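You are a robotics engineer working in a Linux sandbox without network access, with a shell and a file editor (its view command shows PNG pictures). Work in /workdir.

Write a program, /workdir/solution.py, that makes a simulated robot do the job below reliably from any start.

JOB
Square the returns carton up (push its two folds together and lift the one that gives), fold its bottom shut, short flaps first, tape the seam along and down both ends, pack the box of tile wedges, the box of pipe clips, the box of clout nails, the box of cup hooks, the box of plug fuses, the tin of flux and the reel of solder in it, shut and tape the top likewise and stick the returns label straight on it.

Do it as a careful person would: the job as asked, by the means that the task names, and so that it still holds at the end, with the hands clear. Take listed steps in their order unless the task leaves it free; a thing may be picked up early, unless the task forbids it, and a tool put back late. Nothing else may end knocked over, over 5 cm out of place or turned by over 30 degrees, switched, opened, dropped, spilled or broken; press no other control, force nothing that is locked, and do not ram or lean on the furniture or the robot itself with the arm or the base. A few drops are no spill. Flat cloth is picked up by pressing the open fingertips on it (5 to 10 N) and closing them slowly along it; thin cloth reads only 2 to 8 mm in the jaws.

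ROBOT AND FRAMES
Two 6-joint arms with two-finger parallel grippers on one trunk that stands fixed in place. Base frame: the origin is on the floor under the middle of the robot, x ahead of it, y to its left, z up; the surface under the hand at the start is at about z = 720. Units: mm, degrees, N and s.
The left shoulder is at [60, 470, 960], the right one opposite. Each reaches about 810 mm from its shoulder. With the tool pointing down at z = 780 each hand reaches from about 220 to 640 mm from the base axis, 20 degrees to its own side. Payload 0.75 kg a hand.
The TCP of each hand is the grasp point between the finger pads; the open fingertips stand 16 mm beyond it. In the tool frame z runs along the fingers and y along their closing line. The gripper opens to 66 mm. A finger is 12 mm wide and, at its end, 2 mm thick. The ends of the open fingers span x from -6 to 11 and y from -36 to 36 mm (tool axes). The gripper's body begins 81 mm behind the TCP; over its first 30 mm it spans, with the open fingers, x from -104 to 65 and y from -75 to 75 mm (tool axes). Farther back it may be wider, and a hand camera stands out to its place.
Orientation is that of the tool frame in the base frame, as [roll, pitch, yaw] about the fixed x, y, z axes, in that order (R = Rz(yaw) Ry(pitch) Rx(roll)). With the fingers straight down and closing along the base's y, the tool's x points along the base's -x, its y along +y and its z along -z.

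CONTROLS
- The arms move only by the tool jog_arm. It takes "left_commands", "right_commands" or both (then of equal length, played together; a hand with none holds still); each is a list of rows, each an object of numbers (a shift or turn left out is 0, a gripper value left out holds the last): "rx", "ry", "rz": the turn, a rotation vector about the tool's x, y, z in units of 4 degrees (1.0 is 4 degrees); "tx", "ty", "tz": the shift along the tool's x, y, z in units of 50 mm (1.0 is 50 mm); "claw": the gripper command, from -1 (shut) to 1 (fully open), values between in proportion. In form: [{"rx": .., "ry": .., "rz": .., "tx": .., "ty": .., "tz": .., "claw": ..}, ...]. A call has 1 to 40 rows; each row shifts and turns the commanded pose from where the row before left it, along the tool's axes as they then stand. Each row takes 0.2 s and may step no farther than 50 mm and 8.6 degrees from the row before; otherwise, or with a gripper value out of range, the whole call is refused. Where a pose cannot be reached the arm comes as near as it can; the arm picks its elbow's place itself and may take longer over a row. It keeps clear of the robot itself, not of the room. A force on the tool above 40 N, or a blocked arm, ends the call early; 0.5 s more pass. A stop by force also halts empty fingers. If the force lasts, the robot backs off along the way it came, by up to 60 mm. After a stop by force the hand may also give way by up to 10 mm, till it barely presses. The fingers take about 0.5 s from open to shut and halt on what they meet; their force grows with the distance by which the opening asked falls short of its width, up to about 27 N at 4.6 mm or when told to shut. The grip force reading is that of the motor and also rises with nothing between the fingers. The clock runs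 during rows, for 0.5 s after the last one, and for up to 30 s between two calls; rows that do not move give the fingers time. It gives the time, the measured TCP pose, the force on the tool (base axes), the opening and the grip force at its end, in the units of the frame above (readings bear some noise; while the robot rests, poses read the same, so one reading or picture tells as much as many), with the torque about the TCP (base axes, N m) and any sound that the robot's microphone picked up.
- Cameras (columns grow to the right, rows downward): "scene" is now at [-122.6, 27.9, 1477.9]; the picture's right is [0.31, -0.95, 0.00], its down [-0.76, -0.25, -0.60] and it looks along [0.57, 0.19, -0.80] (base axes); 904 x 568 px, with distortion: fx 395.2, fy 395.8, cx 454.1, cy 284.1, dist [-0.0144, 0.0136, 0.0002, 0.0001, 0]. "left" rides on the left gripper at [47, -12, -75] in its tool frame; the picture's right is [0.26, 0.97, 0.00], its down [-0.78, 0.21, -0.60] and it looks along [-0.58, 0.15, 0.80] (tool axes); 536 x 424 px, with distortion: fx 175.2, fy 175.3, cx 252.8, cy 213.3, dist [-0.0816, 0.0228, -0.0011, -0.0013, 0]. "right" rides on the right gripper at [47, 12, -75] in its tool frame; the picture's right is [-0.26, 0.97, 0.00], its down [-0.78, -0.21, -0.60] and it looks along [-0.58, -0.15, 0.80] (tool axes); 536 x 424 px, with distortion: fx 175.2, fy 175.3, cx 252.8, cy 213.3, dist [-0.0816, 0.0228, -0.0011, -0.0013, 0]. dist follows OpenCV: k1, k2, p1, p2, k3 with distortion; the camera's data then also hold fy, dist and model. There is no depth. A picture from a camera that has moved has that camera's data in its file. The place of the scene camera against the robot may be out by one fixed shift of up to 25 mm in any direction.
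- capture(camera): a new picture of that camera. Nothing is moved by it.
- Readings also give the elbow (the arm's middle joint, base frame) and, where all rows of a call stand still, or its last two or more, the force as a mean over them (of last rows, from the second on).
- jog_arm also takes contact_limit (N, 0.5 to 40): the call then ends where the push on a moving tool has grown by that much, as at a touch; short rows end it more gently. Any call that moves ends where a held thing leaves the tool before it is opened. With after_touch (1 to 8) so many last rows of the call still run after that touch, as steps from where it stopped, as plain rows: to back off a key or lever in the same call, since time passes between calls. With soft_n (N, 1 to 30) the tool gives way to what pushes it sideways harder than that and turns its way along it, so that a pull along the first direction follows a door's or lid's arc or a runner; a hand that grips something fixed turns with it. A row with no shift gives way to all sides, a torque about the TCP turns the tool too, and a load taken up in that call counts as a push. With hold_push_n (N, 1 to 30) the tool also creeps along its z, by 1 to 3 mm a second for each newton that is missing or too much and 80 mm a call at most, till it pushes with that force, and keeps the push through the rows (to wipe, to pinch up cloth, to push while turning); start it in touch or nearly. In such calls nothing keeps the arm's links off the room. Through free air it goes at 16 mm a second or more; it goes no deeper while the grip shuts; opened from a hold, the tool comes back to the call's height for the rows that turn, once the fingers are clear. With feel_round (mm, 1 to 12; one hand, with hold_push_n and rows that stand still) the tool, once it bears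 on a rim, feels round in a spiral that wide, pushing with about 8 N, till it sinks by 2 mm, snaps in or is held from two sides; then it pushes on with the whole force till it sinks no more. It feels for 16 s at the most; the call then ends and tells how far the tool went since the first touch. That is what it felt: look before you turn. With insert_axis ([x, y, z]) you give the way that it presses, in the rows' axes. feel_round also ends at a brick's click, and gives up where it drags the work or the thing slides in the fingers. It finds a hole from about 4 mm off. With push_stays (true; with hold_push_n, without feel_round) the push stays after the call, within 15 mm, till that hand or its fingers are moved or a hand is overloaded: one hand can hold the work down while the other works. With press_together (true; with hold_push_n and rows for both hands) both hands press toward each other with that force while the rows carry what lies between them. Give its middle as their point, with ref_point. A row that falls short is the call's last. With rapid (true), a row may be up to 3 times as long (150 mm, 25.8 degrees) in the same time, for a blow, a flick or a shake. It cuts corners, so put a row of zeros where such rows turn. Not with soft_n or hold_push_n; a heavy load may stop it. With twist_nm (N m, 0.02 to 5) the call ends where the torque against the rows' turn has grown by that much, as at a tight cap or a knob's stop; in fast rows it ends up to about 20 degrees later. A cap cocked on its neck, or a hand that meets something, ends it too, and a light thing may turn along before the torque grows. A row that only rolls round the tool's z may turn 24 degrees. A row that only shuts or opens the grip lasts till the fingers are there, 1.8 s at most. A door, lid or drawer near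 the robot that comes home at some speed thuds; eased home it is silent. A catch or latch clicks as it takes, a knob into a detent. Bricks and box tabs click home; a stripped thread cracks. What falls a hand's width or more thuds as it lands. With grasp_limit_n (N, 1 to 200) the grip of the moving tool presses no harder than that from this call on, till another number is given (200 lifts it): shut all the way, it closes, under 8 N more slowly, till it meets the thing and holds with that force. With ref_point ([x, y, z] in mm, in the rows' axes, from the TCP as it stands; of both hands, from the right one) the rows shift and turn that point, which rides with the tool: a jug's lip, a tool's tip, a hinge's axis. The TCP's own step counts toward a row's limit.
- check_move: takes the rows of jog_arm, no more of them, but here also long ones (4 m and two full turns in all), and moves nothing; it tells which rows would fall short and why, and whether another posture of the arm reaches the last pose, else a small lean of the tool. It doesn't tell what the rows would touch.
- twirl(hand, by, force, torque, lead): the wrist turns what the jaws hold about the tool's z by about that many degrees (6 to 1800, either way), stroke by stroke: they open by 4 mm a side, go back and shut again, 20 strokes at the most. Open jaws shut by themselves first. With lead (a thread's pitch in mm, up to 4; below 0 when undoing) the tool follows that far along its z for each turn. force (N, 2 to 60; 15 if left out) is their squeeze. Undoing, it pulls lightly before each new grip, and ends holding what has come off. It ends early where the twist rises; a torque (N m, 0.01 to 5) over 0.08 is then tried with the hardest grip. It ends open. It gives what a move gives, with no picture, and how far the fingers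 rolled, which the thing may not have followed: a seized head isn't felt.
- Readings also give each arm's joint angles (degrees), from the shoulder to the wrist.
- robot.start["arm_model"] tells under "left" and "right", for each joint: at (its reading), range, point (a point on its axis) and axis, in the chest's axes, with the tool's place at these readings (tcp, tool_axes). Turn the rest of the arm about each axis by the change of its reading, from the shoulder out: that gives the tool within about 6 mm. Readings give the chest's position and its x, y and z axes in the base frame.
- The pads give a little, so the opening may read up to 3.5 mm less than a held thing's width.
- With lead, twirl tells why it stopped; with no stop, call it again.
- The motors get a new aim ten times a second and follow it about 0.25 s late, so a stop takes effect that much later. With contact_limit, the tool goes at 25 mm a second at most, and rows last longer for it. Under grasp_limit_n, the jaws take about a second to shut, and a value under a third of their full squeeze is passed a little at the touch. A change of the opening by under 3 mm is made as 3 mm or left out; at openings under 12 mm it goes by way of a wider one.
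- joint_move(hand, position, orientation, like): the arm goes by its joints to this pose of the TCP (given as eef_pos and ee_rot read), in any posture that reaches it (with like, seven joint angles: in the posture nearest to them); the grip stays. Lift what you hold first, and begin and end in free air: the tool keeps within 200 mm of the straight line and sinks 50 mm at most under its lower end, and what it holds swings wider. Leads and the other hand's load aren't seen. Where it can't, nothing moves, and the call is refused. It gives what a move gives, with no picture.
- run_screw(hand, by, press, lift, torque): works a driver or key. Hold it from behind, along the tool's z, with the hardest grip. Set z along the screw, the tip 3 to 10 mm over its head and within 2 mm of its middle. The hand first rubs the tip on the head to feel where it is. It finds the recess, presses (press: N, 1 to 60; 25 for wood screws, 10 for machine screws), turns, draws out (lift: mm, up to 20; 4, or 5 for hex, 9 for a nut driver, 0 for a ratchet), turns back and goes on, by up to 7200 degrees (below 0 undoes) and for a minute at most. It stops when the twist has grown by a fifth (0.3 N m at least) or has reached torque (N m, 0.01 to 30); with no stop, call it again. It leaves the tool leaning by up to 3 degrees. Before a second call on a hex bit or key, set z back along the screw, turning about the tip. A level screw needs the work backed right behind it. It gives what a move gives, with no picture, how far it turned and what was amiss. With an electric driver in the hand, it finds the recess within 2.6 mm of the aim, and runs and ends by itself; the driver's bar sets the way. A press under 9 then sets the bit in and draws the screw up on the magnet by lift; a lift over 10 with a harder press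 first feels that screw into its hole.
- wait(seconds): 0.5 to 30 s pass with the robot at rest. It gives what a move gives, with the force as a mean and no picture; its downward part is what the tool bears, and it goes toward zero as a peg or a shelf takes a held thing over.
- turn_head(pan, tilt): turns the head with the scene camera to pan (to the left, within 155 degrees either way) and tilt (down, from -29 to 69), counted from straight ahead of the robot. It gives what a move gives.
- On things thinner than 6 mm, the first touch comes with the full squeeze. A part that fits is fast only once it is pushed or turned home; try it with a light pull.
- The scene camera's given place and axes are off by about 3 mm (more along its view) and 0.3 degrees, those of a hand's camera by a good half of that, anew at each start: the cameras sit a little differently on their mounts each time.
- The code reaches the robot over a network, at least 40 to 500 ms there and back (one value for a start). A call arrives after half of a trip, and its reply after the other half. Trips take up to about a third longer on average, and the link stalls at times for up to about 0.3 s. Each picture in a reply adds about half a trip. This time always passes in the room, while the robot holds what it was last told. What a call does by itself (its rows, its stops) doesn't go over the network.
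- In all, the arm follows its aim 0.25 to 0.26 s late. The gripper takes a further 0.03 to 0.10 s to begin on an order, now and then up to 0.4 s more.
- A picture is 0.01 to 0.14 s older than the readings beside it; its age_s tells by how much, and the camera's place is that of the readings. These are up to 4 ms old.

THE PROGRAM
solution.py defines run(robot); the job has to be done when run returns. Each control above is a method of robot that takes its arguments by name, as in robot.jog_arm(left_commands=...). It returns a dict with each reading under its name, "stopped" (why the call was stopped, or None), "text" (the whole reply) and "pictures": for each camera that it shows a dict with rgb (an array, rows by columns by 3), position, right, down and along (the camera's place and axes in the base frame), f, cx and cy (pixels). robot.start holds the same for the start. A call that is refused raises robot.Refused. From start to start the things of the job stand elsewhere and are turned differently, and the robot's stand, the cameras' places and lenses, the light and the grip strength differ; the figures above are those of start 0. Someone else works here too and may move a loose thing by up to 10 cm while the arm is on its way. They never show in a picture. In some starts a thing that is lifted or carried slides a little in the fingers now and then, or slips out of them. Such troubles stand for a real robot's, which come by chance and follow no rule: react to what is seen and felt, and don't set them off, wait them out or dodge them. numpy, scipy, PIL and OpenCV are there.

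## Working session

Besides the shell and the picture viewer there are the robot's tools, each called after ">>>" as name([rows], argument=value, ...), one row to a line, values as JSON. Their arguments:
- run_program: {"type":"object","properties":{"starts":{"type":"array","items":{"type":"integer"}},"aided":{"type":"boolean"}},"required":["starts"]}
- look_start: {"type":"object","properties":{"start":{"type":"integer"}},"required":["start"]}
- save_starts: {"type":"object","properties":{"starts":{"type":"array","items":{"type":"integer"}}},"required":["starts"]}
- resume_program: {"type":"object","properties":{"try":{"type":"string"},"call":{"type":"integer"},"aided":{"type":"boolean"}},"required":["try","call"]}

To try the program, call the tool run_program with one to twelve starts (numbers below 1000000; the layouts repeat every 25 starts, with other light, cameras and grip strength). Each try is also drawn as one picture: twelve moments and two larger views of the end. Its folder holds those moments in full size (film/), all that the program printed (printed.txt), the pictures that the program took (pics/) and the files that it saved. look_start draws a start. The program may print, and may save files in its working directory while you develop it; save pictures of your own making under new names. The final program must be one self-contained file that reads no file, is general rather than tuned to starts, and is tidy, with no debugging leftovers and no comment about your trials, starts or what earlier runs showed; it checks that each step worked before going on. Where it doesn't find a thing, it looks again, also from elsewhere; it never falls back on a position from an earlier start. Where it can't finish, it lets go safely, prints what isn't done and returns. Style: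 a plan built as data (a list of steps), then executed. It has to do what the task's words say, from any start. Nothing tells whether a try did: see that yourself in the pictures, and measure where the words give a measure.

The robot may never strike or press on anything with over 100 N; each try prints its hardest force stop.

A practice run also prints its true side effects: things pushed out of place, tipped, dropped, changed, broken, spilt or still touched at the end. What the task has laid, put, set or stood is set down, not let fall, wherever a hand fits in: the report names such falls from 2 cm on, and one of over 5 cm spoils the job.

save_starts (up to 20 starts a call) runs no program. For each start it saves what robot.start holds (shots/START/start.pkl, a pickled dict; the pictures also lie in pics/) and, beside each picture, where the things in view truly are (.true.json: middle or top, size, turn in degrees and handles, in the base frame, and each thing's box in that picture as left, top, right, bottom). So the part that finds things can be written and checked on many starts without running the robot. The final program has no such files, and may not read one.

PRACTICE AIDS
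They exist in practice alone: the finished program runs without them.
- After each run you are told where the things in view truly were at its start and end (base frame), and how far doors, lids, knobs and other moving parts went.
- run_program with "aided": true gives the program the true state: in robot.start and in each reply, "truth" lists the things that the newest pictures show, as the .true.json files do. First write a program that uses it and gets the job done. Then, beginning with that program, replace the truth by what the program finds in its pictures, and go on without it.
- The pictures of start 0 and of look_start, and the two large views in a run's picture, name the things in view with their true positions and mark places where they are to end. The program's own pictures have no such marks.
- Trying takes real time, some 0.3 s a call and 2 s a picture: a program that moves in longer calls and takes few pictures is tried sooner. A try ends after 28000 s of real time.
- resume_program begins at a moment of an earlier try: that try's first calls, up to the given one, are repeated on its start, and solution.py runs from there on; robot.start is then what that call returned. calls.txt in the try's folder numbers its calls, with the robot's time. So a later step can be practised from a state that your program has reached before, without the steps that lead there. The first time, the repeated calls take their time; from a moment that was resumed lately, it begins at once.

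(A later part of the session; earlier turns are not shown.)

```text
truly, at the start (base frame, mm): returns carton middle [398.0, 6.0, 722.0], turned -113.0 degrees; box of tile wedges middle [542.0, 327.0, 738.0], turned 3.0 degrees; returns carton inside top [357.0, 23.0, 808.0], turned -113.0 degrees; box of pipe clips middle [308.0, 270.0, 737.0], turned 152.0 degrees; box of clout nails middle [574.0, 237.0, 736.0], turned -168.0 degrees; box of cup hooks middle [286.0, 372.0, 734.0], turned -157.0 degrees; box of plug fuses middle [406.0, 217.0, 731.0], turned -111.0 degrees; tin of flux middle [549.0, 415.0, 737.0], turned -80.0 degrees; reel of solder middle [417.0, 332.0, 734.0], turned 102.0 degrees; returns label middle [713.0, -268.0, 795.0], turned -61.0 degrees; returns carton left wall middle [412.0, 38.0, 729.0], turned to 2.0 degrees (shut 90.0, open 0.0); returns carton front bottom flap middle [312.0, 43.0, 722.0], turned to 0.0 degrees (shut 90.0, open 0.0); returns carton left bottom flap middle [329.0, 74.0, 729.0], turned to 0.0 degrees (shut 90.0, open 0.0); returns carton back wall middle [330.0, -150.0, 732.0], turned to 178.0 degrees (shut 90.0, open 0.0); returns carton back bottom flap middle [244.0, -113.0, 732.0], turned to 0.0 degrees (shut 90.0, open 0.0); returns carton front top flap middle [484.0, -32.0, 722.0], turned to 0.0 degrees (shut 90.0, open 0.0)
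truly, at the end (base frame, mm): returns carton middle [374.0, 60.0, 772.0], turned -20.0 degrees; box of tile wedges middle [399.0, -91.0, 745.0], turned -16.0 degrees; returns carton inside top [344.0, -22.0, 728.0], turned -20.0 degrees; box of pipe clips middle [420.0, -9.0, 744.0], turned -19.0 degrees; box of clout nails middle [326.0, -57.0, 741.0], turned 162.0 degrees; box of cup hooks middle [350.0, 15.0, 740.0], turned 162.0 degrees; box of plug fuses middle [393.0, -73.0, 774.0], turned -14.0 degrees; tin of flux middle [479.0, 167.0, 746.0], turned -105.0 degrees; reel of solder middle [417.0, 332.0, 734.0], turned 102.0 degrees; returns label middle [713.0, -268.0, 795.0], turned -61.0 degrees; red tape gun middle [413.0, -428.0, 749.0], turned 8.0 degrees; returns carton back top flap middle [310.0, -102.0, 866.0], turned to -0.3 degrees (shut 90.0, open 0.0)
truly, parts that move: returns carton left wall turns from 90 (shut) to 0 (open) degrees: 2 at the start, 2 to 93.7 on the way, 91.4 at the end; returns carton front bottom flap turns from 90 (shut) to 0 (open) degrees: 0 at the start, -1.5 to 90.3 on the way, 90.2 at the end; returns carton left bottom flap turns from 90 (shut) to 0 (open) degrees: 0 at the start, 0 to 151.6 on the way, 89.9 at the end; returns carton back wall turns from 90 (shut) to 0 (open) degrees: 178 at the start, 45 to 178 on the way, 88.6 at the end; returns carton back bottom flap turns from 90 (shut) to 0 (open) degrees: 0 at the start, -7.7 to 90.3 on the way, 89.9 at the end; returns carton front top flap turns from 90 (shut) to 0 (open) degrees: 0 at the start, 0 to 1.9 on the way, 1.1 at the end; returns carton back top flap turns from 90 (shut) to 0 (open) degrees: 0 at the start, -0.6 to 1.9 on the way, -0.3 at the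 end; returns carton left top flap turns from 90 (shut) to 0 (open) degrees: 0 at the start, 0 to 0 on the way, 0 at the end
tape the bottom: the tape does not cover the seam
tape the bottom: stopped in row 9 (right hand): the held thing left the tool; the commanded pose is now the measured one
tape the bottom: stopped in row 17 (right hand): the held thing left the tool; the commanded pose is now the measured one
pack the tin of flux: stopped in row 15 (left hand): the held thing left the tool; the commanded pose is now the measured one
pack the tin of flux: the tin of flux is nowhere to be seen
pack the tin of flux: the tin of flux is nowhere to be seen
pack the tin of flux: the tin of flux is nowhere to be seen
pack the tin of flux: the tin of flux is nowhere to be seen
pack the tin of flux: the tin of flux is nowhere to be seen
pack the tin of flux: the tin of flux is nowhere to be seen
pack the tin of flux: the tin of flux is nowhere to be seen
Not done: pack the tin of flux; pack the reel of solder; slide the carton clear of the robot; fold the top shut; tape the top; stick the label on; press the label down; leave the tape gun in its place

start 303: the program ran to its end; ended at 1399 s after 460 calls; force stops 0; side effects: none; picture: runs/123_start303/film.png
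truly, at the start (base frame, mm): returns carton middle [363.0, -120.0, 722.0], turned -68.0 degrees; box of tile wedges middle [449.0, 103.0, 738.0], turned -177.0 degrees; returns carton inside top [321.0, -137.0, 808.0], turned -68.0 degrees; box of pipe clips middle [293.0, 109.0, 737.0], turned -24.0 degrees; box of clout nails middle [421.0, 309.0, 736.0], turned 18.0 degrees; box of cup hooks middle [321.0, 268.0, 734.0], turned -118.0 degrees; box of plug fuses middle [561.0, 236.0, 731.0], turned -153.0 degrees; tin of flux middle [541.0, -3.0, 737.0], turned -17.0 degrees; reel of solder middle [554.0, 100.0, 734.0], turned -3.0 degrees; returns label middle [717.0, -377.0, 795.0], turned -93.0 degrees; returns carton back wall middle [426.0, -278.0, 732.0], turned to 178.0 degrees (shut 90.0, open 0.0); returns carton left wall middle [350.0, -88.0, 729.0], turned to 2.0 degrees (shut 90.0, open 0.0); returns carton back bottom flap middle [339.0, -313.0, 732.0], turned to 0.0 degrees (shut 90.0, open 0.0); returns carton front bottom flap middle [276.0, -155.0, 722.0], turned to 0.0 degrees (shut 90.0, open 0.0); returns carton left bottom flap middle [266.0, -121.0, 729.0], turned to 0.0 degrees (shut 90.0, open 0.0); returns carton back top flap middle [513.0, -243.0, 732.0], turned to 0.0 degrees (shut 90.0, open 0.0)
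truly, at the end (base frame, mm): returns carton middle [452.0, 21.0, 772.0], turned -28.0 degrees; reel of solder middle [431.0, -24.0, 772.0], turned 1.0 degrees; returns label middle [393.0, -94.0, 826.0], turned -118.0 degrees; red tape gun middle [476.0, -481.0, 749.0], turned 13.0 degrees; returns carton back wall middle [377.0, -136.0, 772.0], turned to 92.3 degrees (shut 90.0, open 0.0); returns carton back top flap middle [397.0, -98.0, 823.0], turned to 90.0 degrees (shut 90.0, open 0.0)
truly, parts that move: returns carton back wall turns from 90 (shut) to 0 (open) degrees: 178 at the start, 45.4 to 178 on the way, 92.3 at the end; returns carton left wall turns from 90 (shut) to 0 (open) degrees: 2 at the start, 2 to 134.6 on the way, 87.7 at the end; returns carton back bottom flap turns from 90 (shut) to 0 (open) degrees: 0 at the start, -3 to 90.3 on the way, 90 at the end; returns carton front bottom flap turns from 90 (shut) to 0 (open) degrees: 0 at the start, -1.5 to 90.4 on the way, 90 at the end; returns carton left bottom flap turns from 90 (shut) to 0 (open) degrees: 0 at the start, 0 to 146.6 on the way, 89.7 at the end; returns carton back top flap turns from 90 (shut) to 0 (open) degrees: 0 at the start, -1.4 to 90.3 on the way, 90 at the end; returns carton left top flap turns from 90 (shut) to 0 (open) degrees: 0 at the start, 0 to 158.5 on the way, 96.8 at the end; returns carton front top flap turns from 90 (shut) to 0 (open) degrees: 0 at the start, -0.1 to 90.4 on the way, 90.2 at the end
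clear the working room: the box of tile wedges is not where it was
The job is done.

start 304: the program ran to its end; ended at 1842 s after 582 calls; force stops 5, the hardest at 51 N; side effects: none; picture: runs/123_start304/film.png
truly, at the start (base frame, mm): returns carton middle [417.0, 23.0, 722.0], turned -87.0 degrees; box of tile wedges middle [434.0, 237.0, 738.0], turned 15.0 degrees; returns carton inside top [372.0, 20.0, 808.0], turned -87.0 degrees; box of pipe clips middle [242.0, 204.0, 737.0], turned -85.0 degrees; box of clout nails middle [574.0, 207.0, 736.0], turned -58.0 degrees; box of cup hooks middle [289.0, 372.0, 734.0], turned -17.0 degrees; box of plug fuses middle [609.0, 60.0, 731.0], turned 175.0 degrees; tin of flux middle [596.0, 373.0, 737.0], turned -129.0 degrees; reel of solder middle [403.0, 365.0, 734.0], turned 169.0 degrees; returns label middle [677.0, -321.0, 795.0], turned -55.0 degrees; returns carton front bottom flap middle [323.0, 18.0, 722.0], turned to 0.0 degrees (shut 90.0, open 0.0); returns carton left bottom flap middle [325.0, 53.0, 729.0], turned to 0.0 degrees (shut 90.0, open 0.0); returns carton back bottom flap middle [332.0, -152.0, 732.0], turned to 0.0 degrees (shut 90.0, open 0.0); returns carton left wall middle [415.0, 58.0, 729.0], turned to 2.0 degrees (shut 90.0, open 0.0); returns carton back wall middle [426.0, -147.0, 732.0], turned to 178.0 degrees (shut 90.0, open 0.0); returns carton left top flap middle [505.0, 63.0, 729.0], turned to 0.0 degrees (shut 90.0, open 0.0)
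truly, at the end (base frame, mm): returns carton middle [460.0, 16.0, 772.0], turned -27.0 degrees; reel of solder middle [442.0, -33.0, 767.0], turned 155.0 degrees; returns label middle [403.0, -96.0, 825.0], turned -117.0 degrees; red tape gun middle [420.0, -356.0, 749.0], turned 27.0 degrees; returns carton back wall middle [386.0, -141.0, 772.0], turned to 92.2 degrees (shut 90.0, open 0.0); returns carton back top flap middle [406.0, -103.0, 823.0], turned to 90.0 degrees (shut 90.0, open 0.0)
truly, parts that move: returns carton front bottom flap turns from 90 (shut) to 0 (open) degrees: 0 at the start, -1.5 to 90.3 on the way, 90 at the end; returns carton left bottom flap turns from 90 (shut) to 0 (open) degrees: 0 at the start, 0 to 147.3 on the way, 89.7 at the end; returns carton back bottom flap turns from 90 (shut) to 0 (open) degrees: 0 at the start, -6.1 to 90.3 on the way, 90 at the end; returns carton left wall turns from 90 (shut) to 0 (open) degrees: 2 at the start, 2 to 135 on the way, 87.8 at the end; returns carton back wall turns from 90 (shut) to 0 (open) degrees: 178 at the start, 45 to 178 on the way, 92.2 at the end; returns carton left top flap turns from 90 (shut) to 0 (open) degrees: 0 at the start, 0 to 156.9 on the way, 95.6 at the end; returns carton front top flap turns from 90 (shut) to 0 (open) degrees: 0 at the start, 0 to 90.4 on the way, 90.1 at the end; returns carton back top flap turns from 90 (shut) to 0 (open) degrees: 0 at the start, -0.3 to 90.3 on the way, 90 at the end
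tape the bottom: stopped in row 16 (right hand): the force on the tool passed its limit at 40 N (the readings are from after the stop); the commanded pose is now the measured one
tape the top: stopped in row 16 (right hand): the force on the tool passed its limit at 40 N (the readings are from after the stop); the commanded pose is now the measured one
The job is done.

start 314: the program ran to its end; ended at 1500 s after 477 calls; force stops 0; side effects: none; picture: runs/123_start314/film.png
truly, at the start (base frame, mm): returns carton middle [331.0, -51.0, 722.0], turned -87.0 degrees; box of tile wedges middle [336.0, 201.0, 738.0], turned -101.0 degrees; returns carton inside top [286.0, -54.0, 808.0], turned -87.0 degrees; box of pipe clips middle [238.0, 181.0, 737.0], turned 101.0 degrees; box of clout nails middle [425.0, 142.0, 736.0], turned 144.0 degrees; box of cup hooks middle [267.0, 300.0, 734.0], turned 127.0 degrees; box of plug fuses middle [522.0, 235.0, 731.0], turned -38.0 degrees; tin of flux middle [406.0, 307.0, 737.0], turned 176.0 degrees; reel of solder middle [575.0, 33.0, 734.0], turned -105.0 degrees; returns label middle [632.0, -312.0, 795.0], turned -106.0 degrees; returns carton left wall middle [329.0, -16.0, 729.0], turned to 2.0 degrees (shut 90.0, open 0.0); returns carton left top flap middle [419.0, -11.0, 729.0], turned to 0.0 degrees (shut 90.0, open 0.0); returns carton front top flap middle [425.0, -46.0, 722.0], turned to 0.0 degrees (shut 90.0, open 0.0); returns carton left bottom flap middle [239.0, -22.0, 729.0], turned to 0.0 degrees (shut 90.0, open 0.0); returns carton front bottom flap middle [237.0, -57.0, 722.0], turned to 0.0 degrees (shut 90.0, open 0.0); returns carton back wall middle [341.0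, -221.0, 732.0], turned to 178.0 degrees (shut 90.0, open 0.0)
truly, at the end (base frame, mm): returns carton middle [450.0, 21.0, 772.0], turned -28.0 degrees; reel of solder middle [433.0, -25.0, 767.0], turned -107.0 degrees; returns label middle [396.0, -95.0, 825.0], turned -118.0 degrees; red tape gun middle [398.0, -450.0, 749.0], turned 4.0 degrees; returns carton back wall middle [374.0, -135.0, 772.0], turned to 91.9 degrees (shut 90.0, open 0.0); returns carton back top flap middle [394.0, -97.0, 823.0], turned to 89.9 degrees (shut 90.0, open 0.0)
truly, parts that move: returns carton left wall turns from 90 (shut) to 0 (open) degrees: 2 at the start, 2 to 135 on the way, 88.1 at the end; returns carton left top flap turns from 90 (shut) to 0 (open) degrees: 0 at the start, 0 to 153.7 on the way, 93.7 at the end; returns carton front top flap turns from 90 (shut) to 0 (open) degrees: 0 at the start, 0 to 90.4 on the way, 90.2 at the end; returns carton left bottom flap turns from 90 (shut) to 0 (open) degrees: 0 at the start, 0 to 145.3 on the way, 89.7 at the end; returns carton front bottom flap turns from 90 (shut) to 0 (open) degrees: 0 at the start, -1.5 to 90.3 on the way, 90 at the end; returns carton back wall turns from 90 (shut) to 0 (open) degrees: 178 at the start, 45 to 178 on the way, 91.9 at the end; returns carton back bottom flap turns from 90 (shut) to 0 (open) degrees: 0 at the start, -3.3 to 90.4 on the way, 90 at the end; returns carton back top flap turns from 90 (shut) to 0 (open) degrees: 0 at the start, -0.1 to 90.3 on the way, 89.9 at the end
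clear the working room: stopped in row 4 (left hand): the held thing left the tool; the commanded pose is now the measured one
pack the reel of solder: the reel of solder is not where it was
The job is done.

start 319: the program ran to its end; ended at 1704 s after 551 calls; force stops 0; side effects: none; picture: runs/123_start319/film.png
truly, at the start (base frame, mm): box of tile wedges middle [490.0, 272.0, 738.0], turned 170.0 degrees; returns carton inside top [230.0, -54.0, 808.0], turned -73.0 degrees; box of pipe clips middle [220.0, 203.0, 737.0], turned -92.0 degrees; box of clout nails middle [401.0, 255.0, 736.0], turned -85.0 degrees; box of cup hooks middle [316.0, 245.0, 734.0], turned 49.0 degrees; box of plug fuses middle [342.0, 160.0, 731.0], turned 13.0 degrees; tin of flux middle [307.0, 339.0, 737.0], turned 105.0 degrees; reel of solder middle [560.0, 60.0, 734.0], turned -144.0 degrees; returns label middle [582.0, -363.0, 795.0], turned -87.0 degrees; returns carton back wall middle [322.0, -204.0, 732.0], turned to 178.0 degrees (shut 90.0, open 0.0); returns carton back top flap middle [412.0, -177.0, 732.0], turned to 0.0 degrees (shut 90.0, open 0.0); returns carton front top flap middle [363.0, -15.0, 722.0], turned to 0.0 degrees (shut 90.0, open 0.0); returns carton left wall middle [263.0, -8.0, 729.0], turned to 2.0 degrees (shut 90.0, open 0.0); returns carton left top flap middle [349.0, 18.0, 729.0], turned to 0.0 degrees (shut 90.0, open 0.0); returns carton back bottom flap middle [232.0, -231.0, 732.0], turned to 0.0 degrees (shut 90.0, open 0.0); returns carton front bottom flap middle [183.0, -69.0, 722.0], turned to 0.0 degrees (shut 90.0, open 0.0)
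truly, at the end (base frame, mm): returns carton middle [452.0, 21.0, 772.0], turned -26.0 degrees; reel of solder middle [438.0, -23.0, 767.0], turned -115.0 degrees; returns label middle [400.0, -99.0, 825.0], turned -116.0 degrees; red tape gun middle [347.0, -391.0, 749.0], turned 10.0 degrees; label feeder middle [608.0, -362.0, 757.0], turned -87.0 degrees; returns carton back wall middle [381.0, -138.0, 772.0], turned to 92.2 degrees (shut 90.0, open 0.0); returns carton back top flap middle [400.0, -99.0, 823.0], turned to 90.0 degrees (shut 90.0, open 0.0)
truly, parts that move: returns carton back wall turns from 90 (shut) to 0 (open) degrees: 178 at the start, 45 to 178 on the way, 92.2 at the end; returns carton back top flap turns from 90 (shut) to 0 (open) degrees: 0 at the start, -0.5 to 90.4 on the way, 90 at the end; returns carton front top flap turns from 90 (shut) to 0 (open) degrees: 0 at the start, 0 to 90.5 on the way, 90.2 at the end; returns carton left wall turns from 90 (shut) to 0 (open) degrees: 2 at the start, 2 to 135 on the way, 87.8 at the end; returns carton left top flap turns from 90 (shut) to 0 (open) degrees: 0 at the start, 0 to 159.9 on the way, 97.5 at the end; returns carton back bottom flap turns from 90 (shut) to 0 (open) degrees: 0 at the start, -5.1 to 90.3 on the way, 90 at the end; returns carton front bottom flap turns from 90 (shut) to 0 (open) degrees: 0 at the start, -1.5 to 90.3 on the way, 90 at the end; returns carton left bottom flap turns from 90 (shut) to 0 (open) degrees: 0 at the start, 0 to 145.8 on the way, 89.7 at the end
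pack the box of clout nails: stopped in row 5 (left hand): the held thing left the tool; the commanded pose is now the measured one
tape the top: the tape does not cover the seam
The job is done.
```

```bash
cd /workdir; cat src/i_wares.py
```

```text
# ---------------------------------------------------------------- handling the wares

LEANS = range(-10, 46, 5)
PLUMB = frame(-Z, x=X)
FLOOR = 2 * BOARD
RISE = Z + 0.35 * X  # up from the table, and clear of the robot's slab
Grasp = namedtuple('Grasp', 'cost side take give')
Slot = namedtuple('Slot', 'enter x y z')
Held = namedtuple('Held', 'thing tool home width rise', defaults=(RISE,))


def ground(box, margin):
    """Balls that cover the table under a block and a margin round it."""
    ticks = [np.linspace(-half, half, 2 + int(half / 12)) for half in box.half]
    points = np.unique(np.round((box.pose @ family(*ticks))[:, :2] / 12), axis=0) * 12
    return Balls(np.column_stack([points, np.full(len(points), TABLE + 18)]), np.full(len(points), margin + 6.0))


def room_of(bench, *paths):
    """The room near the table that the arms take on some paths."""
    centres, radii = joined(*(bench.swept(path.side, path.knots) for path in paths))
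    low = centres[:, 2] - radii < TABLE + 50
    return Balls(centres[low], radii[low] + 8)


def lies_in(room, ware, pose=None):
    return len(room.radii) > 0 and gap_to_blocks(room, ware.blocks(pose)) < 0


def tips_on(ware, point, R):
    """Tool poses with the fingertips on a point of a ware's axis.

    On a round ware leaning fingers go on beyond it, to meet its rim at the widest; else it would slip out ahead."""
    beyond = ware.round * (ware.size[2] - 5 - ware.grip)
    return tips_at(point + beyond * (Z - R[..., 2] / R[..., 2:, 2]), R)


def rim_of(ware):
    """The middles of six balls of 10 mm radius that line a ware's footprint."""
    return family((-1, 0, 1), (-1, 1), (0,)) * (ware.size / 2 - 10)


def outstretch(side, point):
    return norm((point - SHOULDER[side])[:2])


def table_stations(side, ware, pose, blocks):
    """The way down to a ware on the table, for each lean of the hand and each way of turning it.

    For a hand that leans much the way slants too, which spares the shoulder and leads out from under an overhang."""
    ways = family(LEANS, range(0, 360, 15), (0,)) if ware.round else family(LEANS, (0, 180), range(-16, 17, 8))
    R = np.array([pose.R @ rot_z(yaw) @ rot_x(tilt) @ rot_y(lean) @ PLUMB for lean, yaw, tilt in ways])
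    grip, cost = pose @ (0, 0, ware.grip) + np.abs(ways[:, 2:]) / 4 * Z, np.abs(ways) @ (0.01, 0, 0.1)
    cost += math.inf if outstretch(side, pose.p) > ware.reach else 0
    rise = Z - np.clip((ways[:, :1] - 20) / 25, 0, 1) * R[:, :, 2] * (X + Y)
    lifted = pose @ (rim_of(ware) + ware.size[2] * Z) + 40 * rise[:, None]
    cost += 4 * (gap_to_blocks(Balls(lifted, np.full(6, 7)), blocks) < 0)
    return [Station(tips_on(ware, grip + up * rise, R), ware.opening, NO_PUSH, blocks, (), cost) for up in (90, 45, 20, 0)]


def slot_stations(ware, carton, slot):
    """The way down into a slot of the carton, along it and a little up again."""
    leans, tilts, yaws = family(LEANS, range(-24, 25, 4), range(-20, 21, 10) if ware.round else (-4, 0, 4)).T
    R = np.array([carton.pose.R @ rot_z(yaw) @ rot_x(tilt) @ rot_y(lean) @ PLUMB for lean, tilt, yaw in zip(leans, tilts, yaws)])
    tilts = np.radians(np.abs(tilts))
    grip = (ware.grip * np.cos(tilts) + ware.size[1] / 2 * np.sin(tilts))[:, None] * Z
    way = [(slot.enter, z) for z in (205, 150, 100, slot.z + 30, slot.z + 5)] + [(slot.x, slot.z + up) for up in (4, 0, 28)]
    return [Station(tips_on(ware, carton.pose @ (x, slot.y, z) + grip, R), ware.size[1] + 6, NO_PUSH, carton.blocks(), (),
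                    tilts + np.abs(yaws) / 100) for x, z in way]


def free_slots(bench, ware):
    """Where a ware may go: two rows of two boxes, pushed to the far end, and on them the small box and the round things.

    That leaves the near end free for bending its flap in."""
    number, before = bench.wares.index(ware), [w for w in bench.wares if w.slot]
    rows = [row for row in (1, -1) if number not in (1, 3, 6) or not bench.wares[number - 1].slot
            or bench.wares[number - 1].slot.y * row < 0]
    if number < 4:
        return [Slot(*((-45, -55), (32, 9))[number // 2], 38 * row, FLOOR) for row in rows]
    below = {row: [w.size[2] for w in before[:4] if w.slot.y * row > 0] or [34, 32] for row in rows}
    if number == 4:
        return [Slot(-40, -55, 32 * row, FLOOR + below[row][0]) for row in rows]
    return [Slot(0, 0, 32 * row, FLOOR + below[row][-1] + 2) for row in rows]


class Choices:
    """Stations with their cost for one hand, by the hand's lean."""

    def __init__(self, bench, side, stations):
        self.side, self.stations = side, stations
        self.rates = bench.rate(side, stations).reshape(len(LEANS), -1)
        self.best = self.rates.min(1)

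    def at(self, lean):
        return picked(self.stations, [lean * self.rates.shape[1] + self.rates[lean].argmin()])

    def to(self, give):
        """The best grasp that serves both these stations and others."""
        lean = (self.best + give.best).argmin()
        return Grasp(self.best[lean] + give.best[lean], self.side, self.at(lean), give.at(lean))


class Packing:
    """The ways of putting a ware into the carton from places on the table."""

    def __init__(self, bench, ware, carton):
        self.bench, self.ware, self.blocks = bench, ware, bench.things(ware) + [carton.body(FLAP)]
        self.gives = [(slot, Choices(bench, side, slot_stations(ware, carton, slot)))
                      for side in SIDES for slot in free_slots(bench, ware)]

    def takes(self, pose):
        return {side: Choices(self.bench, side, table_stations(side, self.ware, pose, self.blocks)) for side in SIDES}

    def best(self, pose):
        """The best grasp from a pose, and its slot."""
        takes = self.takes(pose)
        return min(((takes[give.side].to(give), slot) for slot, give in self.gives), key=lambda pair: pair[0].cost)


def parking_places(bench, ware, side, room):
    """Poses on the known table that are clear of some room and of other things.

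    Those come first that are handy and spoil few of the others."""
    spots = family(*(np.arange(a + 28, b - 27, 18) for a, b in zip(bench.low, bench.high)), (TABLE + 18,))
    out = np.linalg.norm(spots[:, :2] - SHOULDER[side][:2], axis=1)
    spots, out = spots[out < 700], out[out < 700]
    poses, costs, rim = [], [], np.vstack([rim_of(ware) + up * Z for up in (ware.size[2] - 28, 50)])
    for turn in (0,) if ware.round else (0, 30, -30, 60, -60, 90):
        R = np.array([rot_z(heading(spot - SHOULDER[side]) + turn) for spot in spots])
        balls = Balls(spots[:, None] + rim @ R.swapaxes(1, 2), np.full(len(rim), 10.0))
        gap = gap_to_blocks(balls, [*bench.obstacles(ware), block(WORLD, (0, -900, 0), (200, 900, 900))])
        inside = (distance.cdist(balls.centres.reshape(-1, 3), room.centres) < room.radii + 18).any(1)
        free = (gap > 11) & ~inside.reshape(len(spots), -1).any(1)
        cost = np.abs(out - 420) / 3 + np.interp(gap, (11, 24, 40), (150, 16, 0)) + abs(turn) / 3 - spots[:, 1] * SIGN[side] / 8
        poses += [Pose(spot - 18 * Z, axes) for spot, axes in zip(spots[free], R[free])]
        costs += list(cost[free])
    spots = np.reshape([pose.p for pose in poses], (-1, 3))
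    spoilt = (distance.cdist(spots, spots) < 85).sum(1) / max(len(poses), 1)
    return [poses[i] for i in np.argsort(costs + 250 * spoilt)]


def park(bench, ware, packing, room):
    """Moves a ware out of some room, to a place from which it can be packed. Tells whether there was a way."""
    blocks, found = bench.obstacles(ware), []
    for side in SIDES:
        take = Choices(bench, side, table_stations(side, ware, ware.pose, blocks))
        if take.best.min() == math.inf:
            continue
        places = parking_places(bench, ware, side, room)
        for pose in places[:20] + places[20::max(1, len(places) // 40)]:
            grasp = take.to(Choices(bench, side, table_stations(side, ware, pose, blocks)))
            cost = grasp.cost < math.inf and grasp.cost + packing.best(pose)[0].cost
            if cost and cost < math.inf:
                found.append((cost + 0.05 * len(found), grasp, pose))
            if len(found) >= 6:
                break
        if found:
            _, grasp, pose = min(found, key=lambda row: row[0])
            convey(bench, ware, grasp, pose)
            ware.shifted = True
            bench.review()
            return True
    return False


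def awkwardness(side, point):
    """How far a spot of the table lies beyond a hand's easy reach, or too close to the robot's slab."""
    return max(outstretch(side, point) - 540, 0) + 2 * max(270 - point[0], 0)


def drag(bench, ware, room):
    """Draws a ware to where it is easier to grip, with the fingertips pressed on it. Tells whether it could."""
    plans, radius, fixed = [], norm(ware.size[:2]) / 2 - 5, bench.fixtures() + [bench.carton.hull()]
    tightest = min(gap_to_blocks(Balls(ware.pose @ [(0, 0, 18)], vec(radius)), fixed), 0)
    for side, bearing, length in itertools.product(SIDES, range(0, 360, 15), range(30, 151, 20)):
        shift = length * rot_z(bearing)[:, 0]
        end = ware.pose.shifted(shift)
        before, after = (awkwardness(side, pose.p) for pose in (ware.pose, end))
        lane = Balls(ware.pose @ (0, 0, 18) + np.linspace(0.2, 1, 9)[:, None] * shift, np.full(9, radius))
        on_top = np.all(end.p[:2] > bench.low + 25) and end.p[1] < bench.high[1] - 25
        if after + 25 < before < 250 and on_top and gap_to_blocks(lane, fixed) > tightest:
            blockers = [w for w in bench.loose(ware) if lies_in(lane, w)]
            cost = max(after, 40) + length / 5 + 150 * len(blockers) + 40 * lies_in(room, ware, end)
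            plans.append((cost, side, shift, lane, blockers))
    for _, side, shift, lane, blockers in sorted(plans, key=lambda row: row[0])[:12]:
        ways = family(range(-30, 31, 15), range(10, 66, 5), (0, 90, 180, 270))
        R = np.array([rot_z(heading(SHOULDER[side] - ware.pose.p) + yaw) @ rot_y(lean) @ PLUMB @ rot_z(roll)
                      for yaw, lean, roll in ways])
        nearer = np.clip(outstretch(side, ware.pose.p) - 715, 0, 17) * unit((SHOULDER[side] - ware.pose.p) * (X + Y))
        spot, press = ware.pose @ (0, 0, ware.size[2]) + nearer, 2.5 * unit(shift) - 6 * Z
        way = [(50 * Z, NO_PUSH), (15 * Z, NO_PUSH), (3 * Z, -6 * Z), *((3 * Z + f * shift, press) for f in (0.3, 0.65, 1)),
               (15 * Z + shift, NO_PUSH), (50 * Z + shift, NO_PUSH)]
        blocks, cost = bench.obstacles(ware), ways[:, 1] / 60 + ways[:, 2] % 180 / 300
        try:
            path = bench.plan(side, [Station(tips_at(spot + d, R), SHUT, push, blocks, (), cost) for d, push in way])
        except OutOfReach:
            continue
        if blockers:
            return clear(bench, joined(room, lane), blockers)
        bench.rest(other(side))
        bench.reach_for(path)
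        bench.follow(7, **{side: path.knots[1:]})
        ware.pose, ware.near, ware.shifted = None, ware.pose.p + shift / 2, True
        bench.review()
        return True
    return False


def clear(bench, room, wares):
    """Moves some wares to places outside some room. Tells whether it moved any."""
    upright = isinstance(bench.carton, Carton) and bench.carton.top == UPRIGHT
    site = bench.carton if upright else Carton(work_sites(bench)[1], UPRIGHT)
    room = joined(room, bench.reserved)
    for means in (lambda w: park(bench, w, Packing(bench, w, site), room), lambda w: drag(bench, w, room)):
        if any(means(ware) for ware in sorted(wares, key=lambda w: w.reach)):
            return True
    return False


def make_room(bench, room, also=()):
    """Clears some room of wares, and moves some others once too if it can."""
    for _ in range(16):
        wares = [ware for ware in bench.loose() if lies_in(room, ware) or ware in also and not ware.shifted]
        if not wares:
            return
        if not clear(bench, room, wares):
            break
    if any(lies_in(room, ware) for ware in wares):
        raise Trouble('a ware cannot be moved out of the way')


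def with_room(bench, planner):
    """The paths that a planner finds among given blocks. Wares that leave it none are moved first."""
    try:
        return planner(bench.things())
    except OutOfReach:
        make_room(bench, room_of(bench, *planner(bench.fixtures())))
        return planner(bench.things())


def pick_up(bench, ware, grasp):
    """Lifts a ware off the table, keeping an eye on it on the way down.

    If it proves too heavy so far out, it is let go and its reach is cut down."""
    side, arm, before = grasp.side, bench.arms[grasp.side], ware.pose
    bench.rest(other(side))
    bench.reach_for(bench.plan(side, grasp.take))
    ware.pose = bench.confirm(ware, bench.capture(side))
    change = Pose(ware.pose.p - before.p, np.eye(3)) if ware.round else ware.pose @ before.inverse()
    down = bench.plan(side, [s._replace(poses=change @ s.poses, avoid=()) for s in grasp.take], stay=True).knots
    bench.follow(12, **{side: down[:2]})
    bench.confirm(ware, bench.capture(side))
    bench.follow(12, **{side: down[2:]})
    if arm.pose.p[2] < arm.goal.p[2] + 14:
        bench.grip(**{side: SHUT})
    if abs(arm.width - ware.size[1]) > 9:
        ware.lose()
        raise Trouble(f'the grip has missed the {ware.name}')
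    rims = ware.pose @ np.vstack([rim_of(ware) + up * Z for up in (10, ware.size[2] - 10)])
    arm.load = Load(np.column_stack([arm.goal.local(rims), np.full(len(rims), 12)]), 1.5, TIP * Z, TIP * Z, None)
    arm.held, ware.pose = Held(ware, arm.goal, ware.pose, arm.width), None
    bench.follow(12, **{side: slack(down[-2:0:-1])})
    if arm.pose.p[2] < arm.goal.p[2] - 30:
        bench.follow(12, **{side: slack(down[-1:])})
        ware.near, ware.reach, arm.load, arm.held = before.p, outstretch(side, before.p) - 30, NO_LOAD, None
        raise Trouble(f'the {ware.name} is too heavy to lift from there')
    bench.follow(12, **{side: slack(down[:1])})


def convey(bench, ware, grasp, place):
    """Picks a ware up and sets it down in a Slot or at a pose on the table."""
    side, arm, release = grasp.side, bench.arms[grasp.side], len(grasp.give) - isinstance(place, Slot)
    pick_up(bench, ware, grasp)
    knots = slack(bench.plan(side, grasp.give, load=NO_LOAD).knots)
    bench.travel(side, knots[0].q, bench.obstacles())
    bench.follow(10, **{side: knots[1:release]})
    miss = arm.pose.p - arm.goal.p
    if arm.width < ware.size[1] - 9 or norm(miss) > 16:
        raise Trouble(f'the {ware.name} has not got to its place')
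    if isinstance(place, Slot):
        ware.slot, ware.pose = place, arm.held.home
    else:
        ware.pose = on_table(*place.p[:2], yaw_of(arm.goal @ arm.held.tool.inverse() @ arm.held.home))
    arm.load, arm.held = NO_LOAD, None
    bench.grip(**{side: ware.size[1] + 8})
    bench.follow(14, **{side: knots[release:] + knots[2::-1]})


def pack(bench, number):
    ware = bench.wares[number]
    if ware.slot:
        return
    keep_site(bench, 1)
    for _ in range(5):
        packing = Packing(bench, ware, bench.carton)
        grasp, slot = packing.best(ware.pose)
        if grasp.cost < 6:
            break
        if park(bench, ware, packing, bench.reserved) or grasp.cost == math.inf and free_up(bench, ware):
            continue
        break
    if grasp.cost == math.inf:
        raise Trouble(f'no hand can bring the {ware.name} into the carton')
    convey(bench, ware, grasp, slot)


def free_up(bench, ware):
    """Makes a ware easier to take, by moving its neighbours away or else drawing it nearer. Tells whether it could."""
    fixed = bench.fixtures() + [bench.carton.hull()]
    for side in SIDES:
        try:
            path = bench.plan(side, table_stations(side, ware, ware.pose, fixed), beside=[None])
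        except OutOfReach:
            continue
        room = room_of(bench, path)
        if clear(bench, room, [w for w in bench.loose(ware) if lies_in(room, w)]):
            return True
    return drag(bench, ware, bench.reserved)


def check_packed(bench, number):
    """The ware was felt in the jaws down to its slot. It must also have left its place on the table."""
    ware = bench.wares[number]
    if sure(bench.sight(ware, [bench.review()])):
        ware.slot = None
        raise Trouble(f'the {ware.name} still lies on the table')


def swivelled(tool, shift, opening, blocks=()):
    """A shifted tool pose that may swivel a little, to keep the wrist off its straight posture."""
    yaws = vec(0, 3, -3, 6, -6)
    return Station(stack([Pose(tool.p + shift, rot_z(yaw) @ tool.R) for yaw in yaws]), opening, NO_PUSH, blocks, (), np.abs(yaws) / 5)


def put_back(bench, side):
    """Sets what a hand holds down where it belongs."""
    arm = bench.arms[side]
    thing, tool, home, width, rise = arm.held
    opening = min(width + 28, OPEN)
    down = [swivelled(tool, up * rise, SHUT) for up in (80, 55, 30, 15, 0)]
    away = [swivelled(tool, f * (65 * Z - 15 * tool.R[:, 2]), opening) for f in (0.25, 0.5, 0.75, 1)]
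    path = bench.plan(side, down + away, load=NO_LOAD)
    bench.reach_for(path)
    bench.tread([path], 1, 5, 6)
    arm.load, arm.held, thing.pose = NO_LOAD, None, home
    bench.tread([path], 4, 5, 6)
    bench.grip(**{side: opening})
    bench.tread([path], 5, None, 10)
```

```bash
cd /workdir; for s in 300 302; do echo == $s; ls runs/123_start$s/pics | grep png | tail -n +70 | head -40 | tr '\n' ' '; echo; ls runs/123_start$s/film | tr '\n' ' '; done; sed -n 335,375p runs/123_start300/calls.txt | tr '\n' ';'; cat runs/123_start300/printed.txt | head -3
```

```text
== 300
290_scene.png 293_left.png 295_left.png 305_scene.png 306_scene.png 309_left.png 311_left.png 321_scene.png 322_scene.png 325_left.png 327_left.png 337_scene.png 338_scene.png 341_left.png 343_left.png 355_scene.png 357_right.png 361_left.png 364_left.png 367_left.png 370_left.png 373_left.png 376_right.png 380_right.png 382_scene.png 383_scene.png 384_scene.png 385_scene.png 386_scene.png 387_scene.png 
00_0s.png 01_91s.png 02_232s.png 03_342s.png 04_538s.png 05_686s.png 06_785s.png 07_871s.png 08_986s.png 09_1089s.png 10_1093s.png 11_1097s.png == 302
295_right.png 307_scene.png 310_right.png 313_left.png 316_left.png 319_left.png 322_left.png 325_right.png 329_right.png 334_right.png 337_right.png 342_scene.png 372_scene.png 375_right.png 377_scene.png 387_scene.png 388_scene.png 390_left.png 392_left.png 402_scene.png 403_scene.png 406_left.png 408_left.png 419_scene.png 420_scene.png 423_left.png 425_left.png 435_scene.png 436_scene.png 439_left.png 441_left.png 451_scene.png 452_scene.png 455_left.png 457_left.png 467_scene.png 468_scene.png 471_left.png 473_left.png 485_scene.png 
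00_0s.png 01_114s.png 02_264s.png 03_430s.png 04_583s.png 05_776s.png 06_1016s.png 07_1158s.png 08_1230s.png 09_1301s.png 10_1458s.png 11_1709s.png 335 1063.2 s capture;336 1065.9 s jog_arm;337 1069.4 s jog_arm;338 1069.7 s capture;339 1073.3 s jog_arm;340 1076.7 s jog_arm;341 1077.0 s capture;342 1080.3 s jog_arm;343 1083.2 s jog_arm;344 1083.5 s capture;345 1086.5 s jog_arm;346 1088.8 s capture;347 1090.2 s capture;348 1091.5 s capture;349 1093.2 s capture;350 1094.9 s capture;351 1096.3 s capture;pack the reel of solder: stopped in row 14 (left hand): the held thing left the tool; the commanded pose is now the measured one
pack the reel of solder: no hand can bring the reel of solder into the carton
pack the reel of solder: no hand can bring the reel of solder into the carton
```

```bash
cd /workdir; python3 - <<'Q'
import cv2,numpy as np,glob
def g(s,n,box=None,sc=1):
    im=cv2.imread(glob.glob(f'/workdir/runs/123_start{s}/pics/{n}*.png')[0])
    if box: im=im[box[1]:box[3],box[0]:box[2]]
    im=cv2.resize(im,(424,300),interpolation=cv2.INTER_CUBIC); im=(255*(im/255.)**0.7).astype(np.uint8); cv2.putText(im,f'{s}:{n}',(3,14),0,0.5,(0,255,255),1); return im
B=(230,170,570,410)
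ims=[g(300,'338',B),g(300,'343'),g(300,'355',B),g(300,'357'),g(300,'382',B),g(300,'380'),g(302,'468',B),g(302,'473'),g(302,'485',B),g(302,'307',B),g(302,'342',B),g(302,'377',B)]
cv2.imwrite('w/m.jpg',np.vstack([np.hstack(ims[i:i+3]) for i in range(0,12,3)]),[1,90])
Q
sed -n 300,322p runs/123_start300/calls.txt | tr '\n' ';'; ls runs/123_start302/pics | grep png | tail -n +110 | head -20 | tr '\n' ' '
```

```text
300 980.2 s jog_arm;301 984.5 s jog_arm;302 984.9 s capture;303 985.6 s capture;304 990.0 s jog_arm;305 991.8 s jog_arm;306 992.2 s capture;307 994.3 s jog_arm;308 994.7 s capture;309 996.8 s jog_arm;310 998.6 s jog_arm;311 1001.0 s jog_arm;312 1002.7 s jog_arm;313 1007.1 s jog_arm;314 1008.2 s jog_arm;315 1009.3 s joint_move;316 1018.2 s jog_arm;317 1020.8 s jog_arm;318 1024.1 s jog_arm;319 1025.2 s joint_move;320 1025.7 s capture;321 1029.7 s jog_arm;322 1030.1 s capture;488_left.png 491_left.png 494_left.png 497_left.png 500_left.png 503_right.png 506_right.png 508_scene.png 510_left.png 513_left.png 516_left.png 519_left.png 522_left.png 525_right.png 528_right.png 530_scene.png 532_left.png 535_left.png 538_left.png 541_left.png 
```

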